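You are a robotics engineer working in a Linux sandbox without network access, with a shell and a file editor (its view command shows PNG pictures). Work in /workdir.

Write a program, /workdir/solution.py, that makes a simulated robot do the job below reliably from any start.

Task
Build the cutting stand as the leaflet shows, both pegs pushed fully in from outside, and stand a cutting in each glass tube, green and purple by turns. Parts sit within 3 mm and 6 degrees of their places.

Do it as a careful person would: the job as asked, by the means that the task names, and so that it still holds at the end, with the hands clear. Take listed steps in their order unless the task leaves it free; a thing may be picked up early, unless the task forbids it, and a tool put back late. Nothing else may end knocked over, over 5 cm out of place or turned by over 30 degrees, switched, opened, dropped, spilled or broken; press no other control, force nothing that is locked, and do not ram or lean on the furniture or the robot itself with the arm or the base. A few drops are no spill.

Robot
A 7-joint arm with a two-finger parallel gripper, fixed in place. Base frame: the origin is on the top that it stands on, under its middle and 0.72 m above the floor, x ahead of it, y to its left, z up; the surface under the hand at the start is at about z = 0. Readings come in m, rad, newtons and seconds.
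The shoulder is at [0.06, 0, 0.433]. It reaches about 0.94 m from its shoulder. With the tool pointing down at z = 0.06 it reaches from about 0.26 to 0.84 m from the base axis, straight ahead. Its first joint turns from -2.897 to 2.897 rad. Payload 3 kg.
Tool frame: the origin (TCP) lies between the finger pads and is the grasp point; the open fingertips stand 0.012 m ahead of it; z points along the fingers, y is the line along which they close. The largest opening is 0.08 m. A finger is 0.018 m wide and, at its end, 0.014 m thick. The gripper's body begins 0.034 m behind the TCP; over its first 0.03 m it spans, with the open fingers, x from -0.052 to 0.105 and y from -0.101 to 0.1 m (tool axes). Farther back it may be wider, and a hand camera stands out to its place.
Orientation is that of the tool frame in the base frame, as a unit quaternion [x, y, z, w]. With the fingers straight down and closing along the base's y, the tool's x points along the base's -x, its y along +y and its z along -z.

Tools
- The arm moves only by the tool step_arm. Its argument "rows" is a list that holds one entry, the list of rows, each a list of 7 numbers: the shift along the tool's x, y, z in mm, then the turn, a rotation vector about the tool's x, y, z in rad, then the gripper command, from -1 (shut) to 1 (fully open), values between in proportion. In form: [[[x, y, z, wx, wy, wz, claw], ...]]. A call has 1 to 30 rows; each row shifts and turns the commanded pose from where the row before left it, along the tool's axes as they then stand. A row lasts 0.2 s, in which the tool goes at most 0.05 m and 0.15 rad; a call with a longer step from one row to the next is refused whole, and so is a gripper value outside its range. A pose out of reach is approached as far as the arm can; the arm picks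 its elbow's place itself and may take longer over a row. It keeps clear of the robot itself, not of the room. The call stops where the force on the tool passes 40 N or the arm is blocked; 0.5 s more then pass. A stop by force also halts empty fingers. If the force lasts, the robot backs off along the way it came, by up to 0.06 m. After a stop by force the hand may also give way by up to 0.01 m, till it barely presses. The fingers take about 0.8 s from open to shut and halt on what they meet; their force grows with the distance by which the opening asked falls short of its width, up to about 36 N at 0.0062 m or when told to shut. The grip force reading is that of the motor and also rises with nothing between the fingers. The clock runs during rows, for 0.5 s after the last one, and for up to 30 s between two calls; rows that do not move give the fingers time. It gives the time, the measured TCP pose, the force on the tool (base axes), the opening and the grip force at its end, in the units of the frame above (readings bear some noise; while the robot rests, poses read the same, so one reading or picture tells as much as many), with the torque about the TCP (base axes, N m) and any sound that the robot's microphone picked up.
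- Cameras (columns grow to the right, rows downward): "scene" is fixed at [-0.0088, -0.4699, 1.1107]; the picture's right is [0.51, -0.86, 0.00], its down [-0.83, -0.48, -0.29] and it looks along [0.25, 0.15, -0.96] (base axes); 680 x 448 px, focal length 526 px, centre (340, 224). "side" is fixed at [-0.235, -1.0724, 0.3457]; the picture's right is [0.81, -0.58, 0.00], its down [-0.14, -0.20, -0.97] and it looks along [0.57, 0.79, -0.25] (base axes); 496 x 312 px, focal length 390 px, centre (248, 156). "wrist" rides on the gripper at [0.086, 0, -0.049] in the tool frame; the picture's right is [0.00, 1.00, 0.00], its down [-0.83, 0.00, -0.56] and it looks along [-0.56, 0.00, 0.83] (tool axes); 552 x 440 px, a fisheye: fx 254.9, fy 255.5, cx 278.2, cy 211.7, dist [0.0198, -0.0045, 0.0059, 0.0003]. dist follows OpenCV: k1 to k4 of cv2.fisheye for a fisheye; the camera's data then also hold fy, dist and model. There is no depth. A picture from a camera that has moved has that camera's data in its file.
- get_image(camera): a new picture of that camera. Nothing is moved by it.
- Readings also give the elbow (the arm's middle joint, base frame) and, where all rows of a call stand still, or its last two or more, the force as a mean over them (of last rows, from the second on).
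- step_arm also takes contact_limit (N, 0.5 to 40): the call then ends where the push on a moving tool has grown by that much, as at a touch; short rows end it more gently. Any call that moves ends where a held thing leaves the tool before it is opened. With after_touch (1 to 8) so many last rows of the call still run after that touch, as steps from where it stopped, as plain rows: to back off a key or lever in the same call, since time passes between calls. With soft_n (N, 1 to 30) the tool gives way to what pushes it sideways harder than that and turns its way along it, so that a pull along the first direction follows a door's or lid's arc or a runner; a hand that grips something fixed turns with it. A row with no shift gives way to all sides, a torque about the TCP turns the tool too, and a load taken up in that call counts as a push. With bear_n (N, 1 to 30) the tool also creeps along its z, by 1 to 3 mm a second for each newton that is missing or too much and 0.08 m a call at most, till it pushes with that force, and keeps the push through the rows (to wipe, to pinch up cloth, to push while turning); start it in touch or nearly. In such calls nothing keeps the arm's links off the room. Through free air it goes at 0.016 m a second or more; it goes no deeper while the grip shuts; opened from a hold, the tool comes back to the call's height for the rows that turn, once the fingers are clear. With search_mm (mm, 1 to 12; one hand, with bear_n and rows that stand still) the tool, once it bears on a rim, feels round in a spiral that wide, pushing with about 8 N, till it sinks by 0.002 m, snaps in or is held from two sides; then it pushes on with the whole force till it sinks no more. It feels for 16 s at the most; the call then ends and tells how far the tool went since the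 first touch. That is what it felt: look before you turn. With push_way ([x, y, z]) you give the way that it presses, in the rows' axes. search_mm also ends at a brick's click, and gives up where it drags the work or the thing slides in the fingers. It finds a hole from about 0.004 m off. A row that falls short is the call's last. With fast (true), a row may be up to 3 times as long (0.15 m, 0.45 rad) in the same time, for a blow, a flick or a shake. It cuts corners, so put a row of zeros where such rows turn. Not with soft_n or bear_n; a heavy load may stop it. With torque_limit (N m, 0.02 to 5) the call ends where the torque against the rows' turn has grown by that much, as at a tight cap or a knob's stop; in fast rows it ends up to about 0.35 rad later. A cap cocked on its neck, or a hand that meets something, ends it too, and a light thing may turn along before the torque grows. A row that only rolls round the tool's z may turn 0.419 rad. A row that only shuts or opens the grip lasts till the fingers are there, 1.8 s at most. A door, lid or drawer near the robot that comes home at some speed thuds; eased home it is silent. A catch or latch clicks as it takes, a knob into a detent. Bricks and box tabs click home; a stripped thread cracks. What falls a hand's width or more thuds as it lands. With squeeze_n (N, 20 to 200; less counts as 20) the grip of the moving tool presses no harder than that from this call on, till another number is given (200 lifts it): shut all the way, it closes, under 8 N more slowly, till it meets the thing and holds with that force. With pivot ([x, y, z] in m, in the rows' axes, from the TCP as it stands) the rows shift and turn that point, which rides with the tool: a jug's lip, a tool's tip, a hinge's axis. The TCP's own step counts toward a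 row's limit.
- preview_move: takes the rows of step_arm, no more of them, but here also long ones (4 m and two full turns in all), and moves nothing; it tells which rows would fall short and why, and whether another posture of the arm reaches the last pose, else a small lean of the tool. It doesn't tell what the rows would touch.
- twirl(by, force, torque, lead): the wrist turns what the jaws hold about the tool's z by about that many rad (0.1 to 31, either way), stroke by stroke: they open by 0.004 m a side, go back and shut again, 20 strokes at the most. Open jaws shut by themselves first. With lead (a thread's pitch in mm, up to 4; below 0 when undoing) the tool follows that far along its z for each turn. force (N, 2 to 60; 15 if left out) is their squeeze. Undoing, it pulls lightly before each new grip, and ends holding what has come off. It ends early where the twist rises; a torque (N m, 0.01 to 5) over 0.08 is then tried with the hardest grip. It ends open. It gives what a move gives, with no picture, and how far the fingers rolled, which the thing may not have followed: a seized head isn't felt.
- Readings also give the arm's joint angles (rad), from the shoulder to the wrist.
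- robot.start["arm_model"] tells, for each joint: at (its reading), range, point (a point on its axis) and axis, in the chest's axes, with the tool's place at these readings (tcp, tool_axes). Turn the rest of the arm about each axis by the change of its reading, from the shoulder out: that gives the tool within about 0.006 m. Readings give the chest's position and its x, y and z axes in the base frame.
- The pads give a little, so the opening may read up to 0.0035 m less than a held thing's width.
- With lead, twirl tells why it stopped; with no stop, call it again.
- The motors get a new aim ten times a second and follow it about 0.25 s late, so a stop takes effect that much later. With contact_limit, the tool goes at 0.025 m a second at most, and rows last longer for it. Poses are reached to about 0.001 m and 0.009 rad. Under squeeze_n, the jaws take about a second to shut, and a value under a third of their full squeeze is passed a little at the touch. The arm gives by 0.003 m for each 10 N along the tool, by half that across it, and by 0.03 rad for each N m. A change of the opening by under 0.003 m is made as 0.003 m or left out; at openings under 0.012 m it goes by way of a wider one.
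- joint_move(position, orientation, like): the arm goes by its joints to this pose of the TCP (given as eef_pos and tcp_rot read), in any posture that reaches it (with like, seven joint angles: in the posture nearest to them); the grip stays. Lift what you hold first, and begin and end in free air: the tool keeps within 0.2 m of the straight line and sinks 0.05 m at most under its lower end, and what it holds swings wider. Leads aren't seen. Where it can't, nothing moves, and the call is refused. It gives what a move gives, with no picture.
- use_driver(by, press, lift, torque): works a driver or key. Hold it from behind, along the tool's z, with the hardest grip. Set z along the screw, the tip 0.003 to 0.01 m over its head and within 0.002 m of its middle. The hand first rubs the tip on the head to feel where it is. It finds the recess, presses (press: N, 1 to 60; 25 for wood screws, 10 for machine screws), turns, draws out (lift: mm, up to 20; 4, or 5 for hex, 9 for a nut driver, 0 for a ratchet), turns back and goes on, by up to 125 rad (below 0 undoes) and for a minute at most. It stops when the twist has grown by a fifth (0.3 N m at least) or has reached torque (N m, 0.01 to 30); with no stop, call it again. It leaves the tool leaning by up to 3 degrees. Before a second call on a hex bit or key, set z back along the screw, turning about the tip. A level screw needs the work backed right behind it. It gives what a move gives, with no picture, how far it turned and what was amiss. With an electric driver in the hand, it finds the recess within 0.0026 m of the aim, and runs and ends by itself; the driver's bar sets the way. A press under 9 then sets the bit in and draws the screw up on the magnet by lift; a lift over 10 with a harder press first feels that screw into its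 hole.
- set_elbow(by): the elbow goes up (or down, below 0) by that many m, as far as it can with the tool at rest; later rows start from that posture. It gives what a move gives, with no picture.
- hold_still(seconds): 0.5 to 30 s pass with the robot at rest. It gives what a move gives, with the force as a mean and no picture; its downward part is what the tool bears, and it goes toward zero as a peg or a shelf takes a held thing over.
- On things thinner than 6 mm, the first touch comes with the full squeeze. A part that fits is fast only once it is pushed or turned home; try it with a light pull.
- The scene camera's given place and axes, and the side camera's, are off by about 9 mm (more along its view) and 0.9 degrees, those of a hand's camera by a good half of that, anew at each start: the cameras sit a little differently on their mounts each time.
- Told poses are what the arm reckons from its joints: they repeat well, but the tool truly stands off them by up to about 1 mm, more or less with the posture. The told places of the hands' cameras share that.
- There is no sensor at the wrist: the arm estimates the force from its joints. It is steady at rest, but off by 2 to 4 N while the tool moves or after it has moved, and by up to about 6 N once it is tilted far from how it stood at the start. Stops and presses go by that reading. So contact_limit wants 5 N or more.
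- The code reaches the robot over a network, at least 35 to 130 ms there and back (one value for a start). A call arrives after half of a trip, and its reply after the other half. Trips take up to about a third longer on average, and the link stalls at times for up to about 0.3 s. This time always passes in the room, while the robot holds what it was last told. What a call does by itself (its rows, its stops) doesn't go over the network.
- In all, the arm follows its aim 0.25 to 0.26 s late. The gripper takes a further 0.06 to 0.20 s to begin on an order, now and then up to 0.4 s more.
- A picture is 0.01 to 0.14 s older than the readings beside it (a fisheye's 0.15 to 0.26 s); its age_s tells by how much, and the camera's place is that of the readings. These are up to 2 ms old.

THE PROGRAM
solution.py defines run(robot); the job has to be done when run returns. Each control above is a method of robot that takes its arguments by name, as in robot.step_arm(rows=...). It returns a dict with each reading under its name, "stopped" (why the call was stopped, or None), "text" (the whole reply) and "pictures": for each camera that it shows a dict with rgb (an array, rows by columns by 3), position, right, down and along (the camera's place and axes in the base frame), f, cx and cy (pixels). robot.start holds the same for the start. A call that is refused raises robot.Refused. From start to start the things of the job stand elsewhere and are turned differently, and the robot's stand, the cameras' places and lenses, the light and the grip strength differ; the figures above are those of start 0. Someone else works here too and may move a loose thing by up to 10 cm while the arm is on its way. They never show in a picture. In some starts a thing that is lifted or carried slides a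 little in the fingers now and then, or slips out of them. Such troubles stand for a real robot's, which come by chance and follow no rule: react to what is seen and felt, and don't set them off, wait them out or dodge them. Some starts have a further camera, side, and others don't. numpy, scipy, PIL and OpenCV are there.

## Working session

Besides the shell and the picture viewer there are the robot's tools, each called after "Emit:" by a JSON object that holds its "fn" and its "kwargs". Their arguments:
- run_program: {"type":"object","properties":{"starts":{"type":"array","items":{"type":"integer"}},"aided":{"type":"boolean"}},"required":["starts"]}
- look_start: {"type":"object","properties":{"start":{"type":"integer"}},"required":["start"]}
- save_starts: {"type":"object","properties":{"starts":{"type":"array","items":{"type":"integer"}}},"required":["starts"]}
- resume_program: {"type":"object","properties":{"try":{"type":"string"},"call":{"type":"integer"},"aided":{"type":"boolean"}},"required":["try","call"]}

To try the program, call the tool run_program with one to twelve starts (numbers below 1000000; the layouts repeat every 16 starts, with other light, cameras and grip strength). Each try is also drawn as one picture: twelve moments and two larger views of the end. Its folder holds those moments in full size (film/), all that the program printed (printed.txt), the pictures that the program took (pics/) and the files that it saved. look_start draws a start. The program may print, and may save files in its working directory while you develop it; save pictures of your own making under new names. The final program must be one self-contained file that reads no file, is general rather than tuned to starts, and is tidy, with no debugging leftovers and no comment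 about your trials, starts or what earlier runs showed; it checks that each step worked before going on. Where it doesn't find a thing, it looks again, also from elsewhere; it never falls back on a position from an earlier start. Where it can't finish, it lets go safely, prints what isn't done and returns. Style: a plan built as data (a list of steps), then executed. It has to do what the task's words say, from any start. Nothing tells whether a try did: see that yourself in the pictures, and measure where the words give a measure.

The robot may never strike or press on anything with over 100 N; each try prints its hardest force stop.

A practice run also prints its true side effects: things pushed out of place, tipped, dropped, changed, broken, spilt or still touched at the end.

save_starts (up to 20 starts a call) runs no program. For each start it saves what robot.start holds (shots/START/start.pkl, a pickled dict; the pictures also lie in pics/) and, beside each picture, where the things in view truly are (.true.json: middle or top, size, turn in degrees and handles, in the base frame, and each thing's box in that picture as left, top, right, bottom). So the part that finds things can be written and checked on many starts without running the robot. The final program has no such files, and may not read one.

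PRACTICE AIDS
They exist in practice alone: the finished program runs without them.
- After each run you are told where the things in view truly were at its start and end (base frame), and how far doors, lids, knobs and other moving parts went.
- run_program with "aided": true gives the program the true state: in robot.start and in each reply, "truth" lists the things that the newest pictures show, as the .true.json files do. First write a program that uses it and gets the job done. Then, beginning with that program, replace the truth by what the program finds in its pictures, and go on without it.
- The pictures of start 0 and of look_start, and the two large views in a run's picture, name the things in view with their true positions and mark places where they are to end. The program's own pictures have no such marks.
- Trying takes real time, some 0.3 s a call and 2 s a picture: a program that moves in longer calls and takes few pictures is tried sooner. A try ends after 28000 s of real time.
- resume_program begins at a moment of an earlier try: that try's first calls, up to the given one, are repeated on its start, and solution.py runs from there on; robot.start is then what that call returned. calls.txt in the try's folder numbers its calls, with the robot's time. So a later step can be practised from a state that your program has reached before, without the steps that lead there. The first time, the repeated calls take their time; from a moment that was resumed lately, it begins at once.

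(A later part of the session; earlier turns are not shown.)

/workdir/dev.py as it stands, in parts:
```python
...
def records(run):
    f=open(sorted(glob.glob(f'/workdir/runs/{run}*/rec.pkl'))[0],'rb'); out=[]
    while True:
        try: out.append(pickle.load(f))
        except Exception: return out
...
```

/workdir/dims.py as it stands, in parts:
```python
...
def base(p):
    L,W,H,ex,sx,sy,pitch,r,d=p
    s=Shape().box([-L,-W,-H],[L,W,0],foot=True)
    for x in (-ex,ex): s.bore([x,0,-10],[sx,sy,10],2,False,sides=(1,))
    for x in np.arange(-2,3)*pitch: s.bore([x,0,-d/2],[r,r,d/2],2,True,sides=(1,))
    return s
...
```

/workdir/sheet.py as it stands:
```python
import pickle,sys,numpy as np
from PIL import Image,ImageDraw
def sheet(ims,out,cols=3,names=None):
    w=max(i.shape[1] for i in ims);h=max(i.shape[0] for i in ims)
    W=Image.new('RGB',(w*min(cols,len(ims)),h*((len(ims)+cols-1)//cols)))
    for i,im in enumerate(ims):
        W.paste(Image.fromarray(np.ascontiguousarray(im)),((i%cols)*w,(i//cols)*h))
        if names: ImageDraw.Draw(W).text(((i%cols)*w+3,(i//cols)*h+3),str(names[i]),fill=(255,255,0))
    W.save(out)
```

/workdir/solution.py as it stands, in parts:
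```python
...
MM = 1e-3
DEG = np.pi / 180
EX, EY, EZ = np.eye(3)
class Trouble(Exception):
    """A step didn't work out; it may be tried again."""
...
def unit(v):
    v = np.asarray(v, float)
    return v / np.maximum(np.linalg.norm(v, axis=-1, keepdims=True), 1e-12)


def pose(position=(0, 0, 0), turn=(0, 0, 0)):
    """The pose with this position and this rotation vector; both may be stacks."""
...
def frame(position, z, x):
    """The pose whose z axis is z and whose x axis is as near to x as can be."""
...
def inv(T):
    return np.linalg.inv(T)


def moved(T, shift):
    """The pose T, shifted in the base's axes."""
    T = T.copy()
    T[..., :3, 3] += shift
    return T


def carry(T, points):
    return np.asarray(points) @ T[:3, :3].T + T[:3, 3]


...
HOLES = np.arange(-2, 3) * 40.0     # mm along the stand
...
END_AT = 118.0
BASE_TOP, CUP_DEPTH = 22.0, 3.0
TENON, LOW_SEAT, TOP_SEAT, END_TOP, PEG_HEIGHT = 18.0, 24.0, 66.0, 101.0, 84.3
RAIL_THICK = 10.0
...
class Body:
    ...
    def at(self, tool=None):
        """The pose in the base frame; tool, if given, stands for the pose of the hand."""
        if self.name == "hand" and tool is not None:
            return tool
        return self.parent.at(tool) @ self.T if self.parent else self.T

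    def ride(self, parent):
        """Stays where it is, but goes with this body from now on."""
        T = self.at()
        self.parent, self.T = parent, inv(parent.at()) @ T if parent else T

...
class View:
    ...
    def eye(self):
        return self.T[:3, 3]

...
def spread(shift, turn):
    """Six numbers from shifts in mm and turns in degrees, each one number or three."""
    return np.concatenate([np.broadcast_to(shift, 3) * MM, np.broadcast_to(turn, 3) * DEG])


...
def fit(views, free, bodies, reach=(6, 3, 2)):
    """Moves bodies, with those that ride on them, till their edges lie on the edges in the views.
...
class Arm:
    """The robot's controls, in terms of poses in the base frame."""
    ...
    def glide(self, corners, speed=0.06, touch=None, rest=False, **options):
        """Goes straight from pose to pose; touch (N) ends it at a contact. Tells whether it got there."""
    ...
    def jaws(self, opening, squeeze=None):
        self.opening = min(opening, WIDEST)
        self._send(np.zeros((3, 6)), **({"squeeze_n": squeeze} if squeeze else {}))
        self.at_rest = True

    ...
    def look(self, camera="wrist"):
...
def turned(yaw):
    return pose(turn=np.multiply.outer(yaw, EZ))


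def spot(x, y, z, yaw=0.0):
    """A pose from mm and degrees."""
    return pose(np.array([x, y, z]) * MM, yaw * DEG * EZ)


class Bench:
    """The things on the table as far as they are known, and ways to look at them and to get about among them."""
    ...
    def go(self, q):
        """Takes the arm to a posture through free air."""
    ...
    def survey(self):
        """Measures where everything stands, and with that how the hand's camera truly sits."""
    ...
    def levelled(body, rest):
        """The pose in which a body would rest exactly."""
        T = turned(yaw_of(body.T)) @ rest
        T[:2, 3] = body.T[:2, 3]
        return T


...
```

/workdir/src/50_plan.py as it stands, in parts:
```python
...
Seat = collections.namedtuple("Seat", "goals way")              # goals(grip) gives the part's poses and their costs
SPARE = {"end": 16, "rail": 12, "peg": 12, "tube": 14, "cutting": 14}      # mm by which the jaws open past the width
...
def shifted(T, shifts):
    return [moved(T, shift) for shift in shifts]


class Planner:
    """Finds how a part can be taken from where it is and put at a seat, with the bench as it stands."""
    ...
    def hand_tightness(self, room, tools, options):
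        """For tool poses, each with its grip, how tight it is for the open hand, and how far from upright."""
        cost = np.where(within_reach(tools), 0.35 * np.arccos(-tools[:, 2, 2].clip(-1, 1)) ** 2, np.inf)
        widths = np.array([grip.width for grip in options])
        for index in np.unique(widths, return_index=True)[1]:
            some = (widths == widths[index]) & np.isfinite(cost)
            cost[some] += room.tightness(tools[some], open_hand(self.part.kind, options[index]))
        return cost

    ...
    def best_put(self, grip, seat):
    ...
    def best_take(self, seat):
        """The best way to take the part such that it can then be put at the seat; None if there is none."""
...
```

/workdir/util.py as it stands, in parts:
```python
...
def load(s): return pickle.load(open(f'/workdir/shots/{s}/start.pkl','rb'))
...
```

View /workdir/v/hard.png

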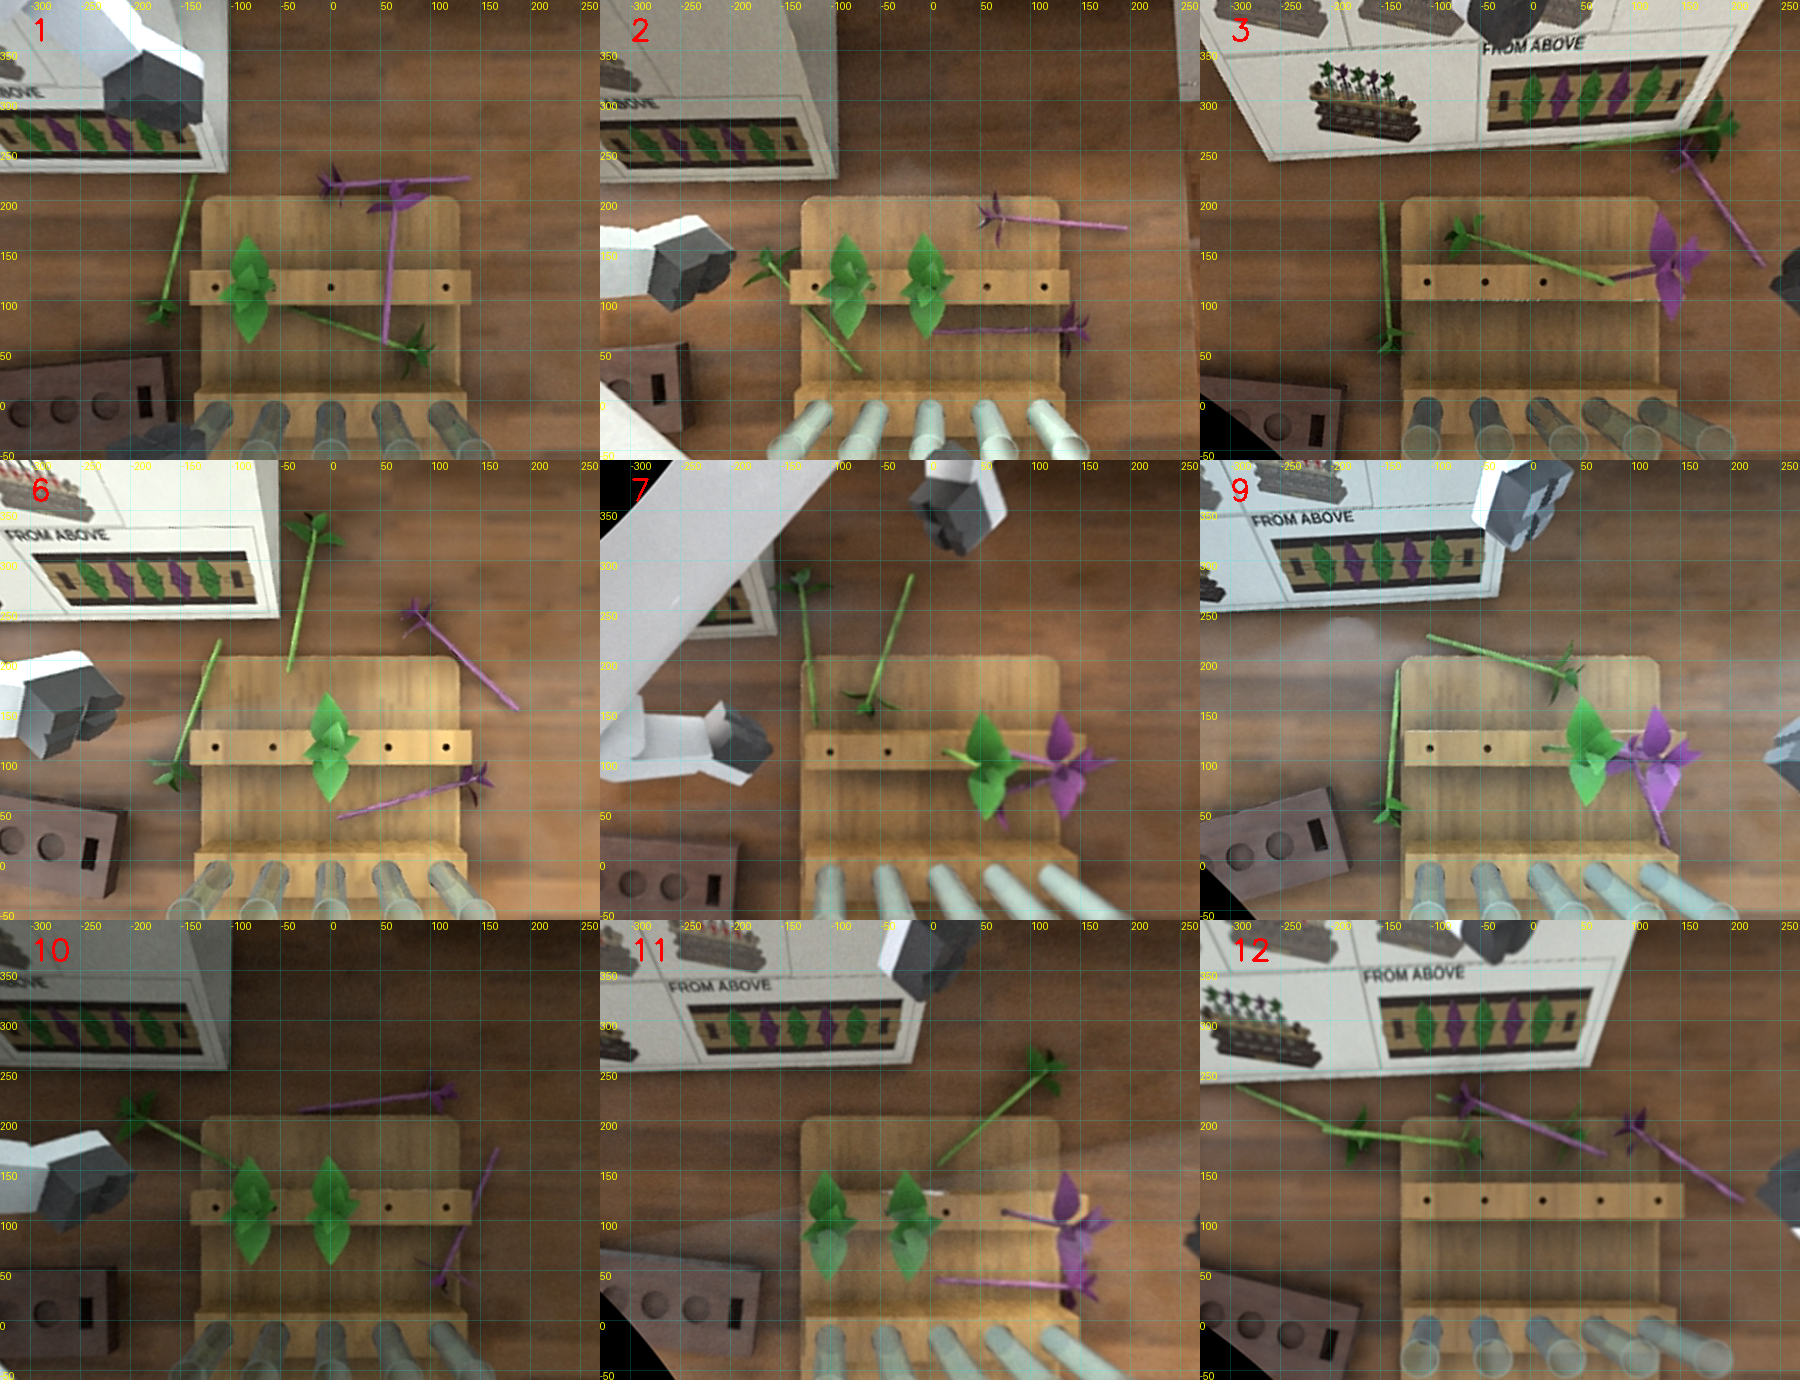

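```bash
cd /workdir && python - <<'E'
import json
t=json.load(open('shots/0/pics/000_scene.true.json'))
print({k:v for k,v in t.items() if k!='things'})
seen=set()
for th in t['things']:
    if th['name'] not in seen: print(th); seen.add(th['name'])
E
ls runs; ls runs/005_start0*; cat runs/005_start0*/printed.txt | head -30; python - <<'E'
from dev import *
L=records('005_start0')
for n,k,o in L[1:4]:
    print(n,{a:b for a,b in k.items() if a!='rows'}); print({a:b for a,b in o.items() if a not in('pictures',)})
E
```

```text
{'time_s': 0.0}
{'name': 'cutting stand base', 'centre': [0.212, -0.216, 0.011], 'size': [0.276, 0.084, 0.022], 'yaw': -61.0, 'tilt': 0, 'foot_top_z': [0.0, 0.022], 'box': [226, 212, 355, 255]}
{'name': 'stand end', 'centre': [0.382, 0.046, 0.067], 'size': [0.012, 0.052, 0.119], 'yaw': -90.0, 'tilt': 0, 'foot_top_z': [0.008, 0.127], 'box': [220, 87, 242, 125]}
{'name': 'cross peg', 'centre': [0.185, 0.048, 0.015], 'size': [0.014, 0.014, 0.04], 'yaw': 119.0, 'tilt': 90, 'foot_top_z': [0.008, 0.022], 'box': [177, 180, 194, 192]}
{'name': 'lower rail', 'centre': [0.298, 0.136, 0.02], 'size': [0.276, 0.056, 0.01], 'yaw': 0.0, 'tilt': 0, 'foot_top_z': [0.015, 0.025], 'box': [157, 75, 225, 161]}
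{'name': 'top rail', 'centre': [0.298, 0.223, 0.02], 'size': [0.276, 0.056, 0.01], 'yaw': 0.0, 'tilt': 0, 'foot_top_z': [0.015, 0.025], 'box': [120, 59, 195, 135]}
{'name': 'glass tube', 'centre': [0.215, -0.44, 0.066], 'size': [0.025, 0.024, 0.115], 'yaw': -90.0, 'tilt': 0, 'foot_top_z': [0.008, 0.123], 'box': [376, 268, 393, 288]}
{'name': 'mint cutting', 'centre': [0.332, -0.44, 0.086], 'size': [0.034, 0.069, 0.157], 'yaw': -90.0, 'tilt': 1, 'foot_top_z': [0.007, 0.166], 'box': [408, 205, 427, 235]}
{'name': 'inch plant cutting', 'centre': [0.436, -0.568, 0.013], 'size': [0.034, 0.069, 0.157], 'yaw': -71.0, 'tilt': 88, 'foot_top_z': [-0.016, 0.041], 'box': [471, 194, 495, 263]}
002_start0
003_start7
004_start0
005_start0
005_start7
006_start1
006_start2
006_start3
006_start4
006_start5
006_start6
006_start8
007_start10
007_start11
007_start12
007_start13
007_start14
007_start15
007_start9
calls.txt
film
film.png
pics
printed.txt
rec.pkl
solution.py
survey 2 [-0.   0.6  3.8 -3.1  4.7  8.1] {'board': (0.83, 237), 'tube': (0.69, 33), 'counter': (0.0, 0), 'tray': (0.94, 150), 'lower rail': (0.9, 375), 'top rail': (0.96, 370), 'end': (0.73, 85), 'peg': (0.93, 50), 'base': (0.82, 218), 'leaflet': (0.89, 134)}
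survey 3 [ 0.6  1.8  5.1 -2.4  6.5  3. ] {'board': (0.83, 267), 'tube': (0.68, 33), 'counter': (0.0, 0), 'tray': (0.92, 236), 'lower rail': (0.9, 540), 'top rail': (0.96, 587), 'end': (0.76, 174), 'peg': (0.93, 77), 'base': (0.85, 323), 'leaflet': (0.89, 154)}
survey 4 [ 0.4  1.9  3.9 -3.8  6.9  1.8] {'board': (0.84, 384), 'tube': (0.71, 33), 'counter': (0.0, 0), 'tray': (0.93, 267), 'lower rail': (0.89, 540), 'top rail': (0.96, 589), 'end': (0.77, 174), 'peg': (0.93, 77), 'base': (0.86, 505), 'leaflet': (0.93, 214)}
survey 5 [ 0.3  1.7  4.  -4.4  7.   1.8] {'board': (0.82, 625), 'tube': (0.53, 66), 'counter': (0.0, 0), 'tray': (0.93, 267), 'lower rail': (0.9, 540), 'top rail': (0.96, 589), 'end': (0.77, 174), 'peg': (0.93, 77), 'base': (0.88, 641), 'leaflet': (0.93, 289)}
survey 6 [ 0.1  1.2  4.4 -5.4  7.9  1.5] {'board': (0.82, 880), 'tube': (0.64, 93), 'counter': (0.0, 0), 'tray': (0.93, 286), 'lower rail': (0.89, 576), 'top rail': (0.96, 608), 'end': (0.77, 173), 'peg': (0.93, 77), 'base': (0.88, 816), 'leaflet': (0.88, 433)}
survey 7 [ 0.1  1.4  4.1 -5.   8.1  1.6] {'board': (0.83, 1134), 'tube': (0.68, 126), 'counter': (0.0, 0), 'tray': (0.93, 285), 'lower rail': (0.89, 576), 'top rail': (0.96, 607), 'end': (0.77, 174), 'peg': (0.93, 77), 'base': (0.88, 898), 'leaflet': (0.88, 541)}
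survey 8 [-0.1  1.8  3.9 -4.1  8.6  1.8] {'board': (0.82, 1363), 'tube': (0.66, 159), 'counter': (0.0, 0), 'tray': (0.93, 313), 'lower rail': (0.89, 600), 'top rail': (0.96, 629), 'end': (0.78, 181), 'peg': (0.93, 77), 'base': (0.85, 1047), 'leaflet': (0.86, 667)}
real 74 cpu 29
step_arm {}
{'stopped': None, 'text': "time_s: 1.4\neef_pos: [0.4684, -0.1231, 0.3602]\ntcp_rot: [0.0, 1.0, 0.002, 0.0]\nforce: [0.1, -0.6, -0.7]\nft_torque: [0.05, 0.17, -0.11]\nwidth: 0.0799\ngrasp_force: 0.1\njoint angles: [0.394, -0.344, -0.688, 2.553, -0.278, 0.876, -0.082]\nelbow: [0.0372, -0.066, 0.7517]\njoints allow a turn about the tool's z of: [2.269, -4.014]\nchest position: [0.0001, 0.0001, 0.4328]\nchest axes: [[1.0, 0.0, 0.0], [0.0, 1.0, 0.0], [0.0, 0.0, 1.0]]", 'time_s': 1.4, 'eef_pos': [0.4684, -0.1231, 0.3602], 'tcp_rot': [0.0, 1.0, 0.002, 0.0], 'force': [0.1, -0.6, -0.7], 'ft_torque': [0.05, 0.17, -0.11], 'width': 0.0799, 'grasp_force': 0.1, 'joint angles': [0.394, -0.344, -0.688, 2.553, -0.278, 0.876, -0.082], 'elbow': [0.0372, -0.066, 0.7517], "joints allow a turn about the tool's z of": [2.269, -4.014], 'chest position': [0.0001, 0.0001, 0.4328], 'chest axes': [[1.0, 0.0, 0.0], [0.0, 1.0, 0.0], [0.0, 0.0, 1.0]]}
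joint_move {'position': [0.32632944511875306, -0.2985691170675746, 0.4312013605328607], 'like': [-0.24718868321654996, -0.17213784955467726, -0.3950742391830906, 2.2319842814217323, -0.40365313258553215, 1.5778157570804217, -0.527181818181818], 'orientation': [-0.004778529212622077, 0.9557297345732108, -0.0014709805302425796, -0.294203460767313]}
{'stopped': None, 'text': 'time_s: 3.5\neef_pos: [0.3262, -0.299, 0.4313]\ntcp_rot: [-0.003, 0.956, 0.001, -0.292]\nforce: [0.5, -0.2, -1.7]\nft_torque: [-0.09, 0.14, 0.07]\nwidth: 0.0799\ngrasp_force: 0.0\njoint angles: [-0.25, -0.171, -0.394, 2.231, -0.4, 1.578, -0.529]\nelbow: [0.0732, -0.036, 0.7569]\nchest position: [0.0001, 0.0001, 0.4328]\nchest axes: [[1.0, -0.0001, 0.0], [0.0001, 1.0, 0.0], [0.0, 0.0, 1.0]]', 'time_s': 3.5, 'eef_pos': [0.3262, -0.299, 0.4313], 'tcp_rot': [-0.003, 0.956, 0.001, -0.292], 'force': [0.5, -0.2, -1.7], 'ft_torque': [-0.09, 0.14, 0.07], 'width': 0.0799, 'grasp_force': 0.0, 'joint angles': [-0.25, -0.171, -0.394, 2.231, -0.4, 1.578, -0.529], 'elbow': [0.0732, -0.036, 0.7569], 'chest position': [0.0001, 0.0001, 0.4328], 'chest axes': [[1.0, -0.0001, 0.0], [0.0001, 1.0, 0.0], [0.0, 0.0, 1.0]]}
step_arm {}
{'stopped': None, 'text': "time_s: 4.3\neef_pos: [0.3265, -0.2988, 0.4311]\ntcp_rot: [-0.003, 0.956, 0.0, -0.293]\nforce: [0.5, -0.1, -1.8]\nmean force: [0.49, -0.12, -1.84]\nft_torque: [-0.1, 0.14, 0.08]\nwidth: 0.0799\ngrasp_force: 0.2\njoint angles: [-0.25, -0.171, -0.394, 2.231, -0.4, 1.578, -0.527]\nelbow: [0.0732, -0.036, 0.7569]\njoints allow a turn about the tool's z of: [2.618, -3.142]\nchest position: [0.0001, 0.0001, 0.4328]\nchest axes: [[1.0, 0.0, 0.0], [0.0, 1.0, 0.0], [0.0, 0.0, 1.0]]", 'time_s': 4.3, 'eef_pos': [0.3265, -0.2988, 0.4311], 'tcp_rot': [-0.003, 0.956, 0.0, -0.293], 'force':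 [0.5, -0.1, -1.8], 'mean force': [0.49, -0.12, -1.84], 'ft_torque': [-0.1, 0.14, 0.08], 'width': 0.0799, 'grasp_force': 0.2, 'joint angles': [-0.25, -0.171, -0.394, 2.231, -0.4, 1.578, -0.527], 'elbow': [0.0732, -0.036, 0.7569], "joints allow a turn about the tool's z of": [2.618, -3.142], 'chest position': [0.0001, 0.0001, 0.4328], 'chest axes': [[1.0, 0.0, 0.0], [0.0, 1.0, 0.0], [0.0, 0.0, 1.0]]}
```

```bash
cd /workdir && cat > src/75_work.py <<'E'


# ---------------------------------------------------------------- taking and putting

PLACED = spread([2, 2, 1.2], [0.25, 0.25, 1])           # the stand, as a close picture may show it
IN_HAND = spread([2.5, 0.5, 2.5], [0.5, 2.5, 0.5])      # a held part, in the tool's axes
PLAY = {"end": spread([0.4, 0.4, 0.2], [0.3, 0.6, 1]), "rail": spread([0.4, 0.4, 0.2], [0.5, 0.1, 0.15]),
        "peg": spread([2, 0.4, 0.4], [4, 2, 2]), "tube": spread([0.6, 0.6, 0.5], [0.5, 0.5, 1])}
TIPS = {"end": [(0, 0, -TENON)], "rail": [(-END_AT, 0, -5), (END_AT, 0, -5)], "peg": [(24, 0, 0)],
        "tube": [(0, 0, 0)], "cutting": [(0, 0, 0)]}    # the points that go in first
PECKS = [(0, 0), (0, 0), (0.6, 0), (-0.6, 0), (0, 0.7), (0, -0.7), (1.2, 0), (-1.2, 0), (0.6, 0.7), (-0.6, -0.7),
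         (0.6, -0.7), (-0.6, 0.7)]                      # mm by which one try after another is set off


def in_axes(T, wide):
    """A spread, as seen from the axes T."""
    return np.sqrt(wide.reshape(2, 3) ** 2 @ T[:3, :3] ** 2).ravel()


class Worker:
    """Takes parts and puts them in their places."""

    def __init__(self, bench):
        self.bench, self.arm, self.base = bench, bench.arm, bench.base
        self.homes = {}     # where each placed part belongs, in the base's axes

    def recognise(self, part, views):
        """Measures where a loose part rests; tells whether it shows there."""
        wide = in_axes(part.at(), spread([3, 3, 1], [0.7, 0.7, 4]))
        match = fit(views, [(part, part.T, wide)], self.bench.bodies, (8, 5, 3, 2))[part]
        note("recognise", part.name, match, show(part.T))  # dev
        return match.share > 0.5 and match.count > 4

    def measure(self, part=None):
        """Looks, and measures the stand with what is on it and the part in the hand."""
        view, bench = self.arm.look(), self.bench
        free = [(self.base, bench.levelled(self.base), PLACED)]
        free += [(body, home, PLAY[body.kind]) for body, home in self.homes.items() if body.kind in PLAY]
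        if part:
            free.append((part, part.T, in_axes(part.T, IN_HAND)))
        found = fit([view], free, bench.bodies, (6, 4, 2, 2))
        note("measure", {b.name: (round(m.share, 2), m.count) for b, m in found.items() if m.count},  # dev
             "base", show(self.base.T), "held", show(part.T) if part else "")  # dev
        return found

    def fetch(self, take):
        arm, part, grip = self.arm, take.part, take.grip
        self.bench.go(take.q)
        arm.jaws(grip.width + SPARE[part.kind] * MM)
        if not self.recognise(part, [arm.look()]):
            raise Trouble(f"the {part.name} isn't where it was")
        tool = part.at() @ grip.T
        if not arm.glide(shifted(tool, take.approach + [0 * EZ]), touch=12):
            raise Trouble(f"the hand didn't get to the {part.name}")
        arm.jaws(0, 25 if part.kind == "tube" else 200)
        note("width", arm.width, "off", show(inv(tool) @ arm.T))  # dev
        if abs(arm.width + 0.001 - grip.width) > 0.003:
            raise Trouble(f"the fingers missed the {part.name}")
        T = inv(arm.T) @ part.at()
        ideal = inv(grip.T)
        part.parent, part.T = arm.hand, moved(ideal, (T[:3, 3] - ideal[:3, 3]) * [1, 0, 1])
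        if not arm.glide(shifted(arm.T, take.lift), touch=12):
            raise Trouble(f"the {part.name} didn't come free")

    def misses(self, part, goal):
        """How far the part's tips are from where they'd be at a goal, in the base's axes."""
        tips = np.array(TIPS[part.kind]) * MM
        return carry(inv(self.base.T) @ part.at(), tips) - carry(goal, tips)

    def tool_for(self, part, goal):
        return self.base.T @ goal @ inv(part.T)

    def insert(self, part, goal, axis, mouths):
        """Brings the held part home along an axis, past the mouths of the holes that lie so far from its goal."""
        arm, across = self.arm, np.array([v for v in np.eye(3) if abs(v @ axis) < 0.5])
        for mouth in mouths:
            for peck in PECKS:
                aim = moved(goal, np.array(peck) * MM @ across)
                above, inside = moved(aim, (mouth + 3) * MM * axis), moved(aim, (mouth - 6) * MM * axis)
                for _ in range(4):
                    target = self.tool_for(part, above)
                    back = moved(target, 0.003 * self.base.T[:3, :3] @ axis)
                    arm.glide([back, back, target], touch=10, rest=True)
                    self.measure(part)
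                    off = self.misses(part, above)
                    note("  above", mouth, peck, (off / MM).round(2).tolist(), show(inv(above) @ inv(self.base.T) @ part.at())[3:])  # dev
                    if np.abs(off @ across.T).max() < 0.25 * MM:
                        break
                arm.glide([self.tool_for(part, inside)], touch=7, rest=True)
                self.measure(part)
                off = self.misses(part, inside)
                note("  inside", (off / MM).round(2).tolist(), arm.force)  # dev
                if (off @ axis).max() < 3.5 * MM:
                    break
            else:
                raise Trouble(f"the {part.name} doesn't go in")
        way = -(self.misses(part, goal) @ axis).mean() - 1.5 * MM
        arm.glide([moved(arm.T, way * self.base.T[:3, :3] @ axis)], touch=8, rest=True)
        self.measure(part)
        off = self.misses(part, goal)
        note("  home", (off / MM).round(2).tolist(), arm.force)  # dev
        if (off @ axis).max() > 1.5 * MM:
            raise Trouble(f"the {part.name} doesn't go home")

    def place(self, part, grip, seat, step):
        arm, bench = self.arm, self.bench
        put = Planner(bench, part).best_put(grip._replace(T=inv(part.T)), seat)
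        if put is None:
            raise Trouble(f"no way to put the {part.name}")
        goal = inv(self.base.T) @ put.goal
        bench.go(put.q)
        self.measure(part)
        way = np.array(step.way) * MM
        if len(way) > 1:
            arm.glide([self.tool_for(part, moved(goal, shift)) for shift in way], touch=10)
        self.insert(part, goal, unit(way[-1]), step.mouths)
        arm.jaws(grip.width + SPARE[part.kind] * MM)
        part.ride(self.base)
        self.homes[part] = goal
        arm.glide(shifted(arm.T, put.retreat), touch=10)
        self.measure()
        note("placed", part.name, show(inv(goal) @ part.T))  # dev
E
cat > src/80_job.py <<'E'


# ---------------------------------------------------------------- the job

# A step: which part, its place in the base's axes, the way there as shifts in mm, and how far before its place it
# meets the mouth of a hole.
Step = collections.namedtuple("Step", "part place way mouths")
PLAN = [
    *[Step("end", spot(x, 0, 0), [(0, 0, 50)], [TENON]) for x in (END_AT, -END_AT)],
    Step("lower rail", spot(0, 0, LOW_SEAT + 5), [(0, 0, 105)], [END_TOP - LOW_SEAT, TOP_SEAT - LOW_SEAT]),
    Step("top rail", spot(0, 0, TOP_SEAT + 5), [(0, 0, 63)], [END_TOP - TOP_SEAT]),
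    *[Step("peg", spot(side * 123.9, 0, PEG_HEIGHT, 90 + 90 * side), [(side * 34, 0, 35), (side * 34, 0, 0)], [23])
      for side in (1, -1)],
    *[Step("tube", spot(x, 0, -CUP_DEPTH), [(0, 0, 105)], [TOP_SEAT + RAIL_THICK + CUP_DEPTH]) for x in HOLES],
]


def seat_of(step, kind, base):
    """The poses in which a part fills a step's place, and the way there, in the base frame."""
    if kind == "peg":
        turns = pose(turn=np.outer(np.arange(4) * np.pi / 2, EX))
    else:
        turns = turned(np.arange(0, 360, 15 if kind == "tube" else 180) * DEG)
    return Seat(lambda grip: (base @ step.place @ turns, np.zeros(len(turns))), list(np.array(step.way) * MM @ base[:3, :3].T))


def carry_out(worker, step):
    bench = worker.bench
    loose = [part for part in bench.parts if part.name == step.part and part not in worker.homes]
    seat = seat_of(step, loose[0].kind, bench.base.T)
    takes = [take for take in (Planner(bench, part).best_take(seat) for part in loose) if take]
    if not takes:
        raise Trouble(f"no way to take a {step.part}")
    take = min(takes, key=lambda take: take.cost)
    note("take", take.part.name, round(take.cost, 1), show(take.grip.T))  # dev
    worker.fetch(take)
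    worker.place(take.part, take.grip, seat, step)
E
cat > src/90_run.py <<'E'


def run(robot):
    bench = Bench(Arm(robot))
    bench.survey()
    if bench.base.T[:2, 0] @ bench.base.T[:2, 3] < 0:
        bench.base.T = bench.base.T @ turned(np.pi)
    worker = Worker(bench)
    for step in PLAN:
        checkpoint(worker, step)  # dev
        carry_out(worker, step)
E
cat > devtail.py <<'E'


# dev recorder
import pickle as _pickle, time as _time, traceback as _tb
np.set_printoptions(precision=2, suppress=True, linewidth=200)
_S = {'n': 0, 'bench': None, 't': 0}
def show(T): return np.concatenate([T[:3, 3] * 1000, Rotation.from_matrix(T[:3, :3]).as_euler('xyz', degrees=True)]).round(2)
def _state(bench):
    every = list(dict.fromkeys(bench.bodies + bench.parts))
    return dict(bodies=[(b.name, b.kind, b.colour, b.at().copy(), b.T.copy(), b.parent.name if b.parent else None) for b in every],
                mounts={k: m.T.copy() for k, m in bench.arm.mounts.items()}, tool=bench.arm.T.copy())
def note(*a):
    print(f'[{_S["n"]}]', *a, flush=True)
    if _S['bench'] is not None:
        with open('notes.pkl', 'ab') as f: _pickle.dump((_S['n'], str(a[0]), _state(_S['bench'])), f)
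def checkpoint(worker, step):
    _S['bench'] = worker.bench
    note('=== step', step[0], 't', _S['t'], 'cpu', round(_time.process_time()))
class _Rec:
    def __init__(s, r):
        s.r, s.start, s.Refused, s.f = r, r.start, r.Refused, open('rec.pkl', 'wb')
        _pickle.dump(('start', {}, dict(r.start)), s.f)
    def __getattr__(s, name):
        def call(**kw):
            _S['n'] += 1
            try:
                out = getattr(s.r, name)(**kw)
            except s.Refused as e:
                _pickle.dump((name, kw, str(e)), s.f); s.f.flush(); print(f'  [{_S["n"]}] REFUSED {name}: {e}'); raise
            _pickle.dump((name, kw, dict(out)), s.f); s.f.flush()
            _S['t'] = out.get('time_s', _S['t'])
            if name != 'get_image' and out.get('stopped'): print(f'  [{_S["n"]}] t={out.get("time_s")} {name} stopped: {out["stopped"]} F={out.get("force")}')
            if name != 'get_image' and 'sound' in out.get('text', ''): print(f'  [{_S["n"]}]', [l for l in out['text'].split('\n') if 'sound' in l])
            return out
        return call
_run = run
def run(robot):
    t = _time.time()
    try:
        _run(_Rec(robot))
    except Exception:
        print(_tb.format_exc())
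    print('real', round(_time.time() - t), 'cpu', round(_time.process_time()))
E
cat > build.sh <<'E'
#!/bin/bash
cd /workdir
if [ "$1" = final ]; then cat src/*.py | grep -v '# dev$' > solution.py; else cat src/*.py devtail.py > solution.py; fi
[ -n "$2" ] && cat $2 >> solution.py
python -c "import ast;ast.parse(open('solution.py').read())" && wc -l solution.py
E
sed -i 's/0.35 \* np.arccos(-tools\[:, 2, 2\].clip(-1, 1)) \*\* 2/0.6 * np.arccos(-tools[:, 2, 2].clip(-1, 1)) ** 2/' src/50_plan.py
./build.sh
```

```text
1693 solution.py
```

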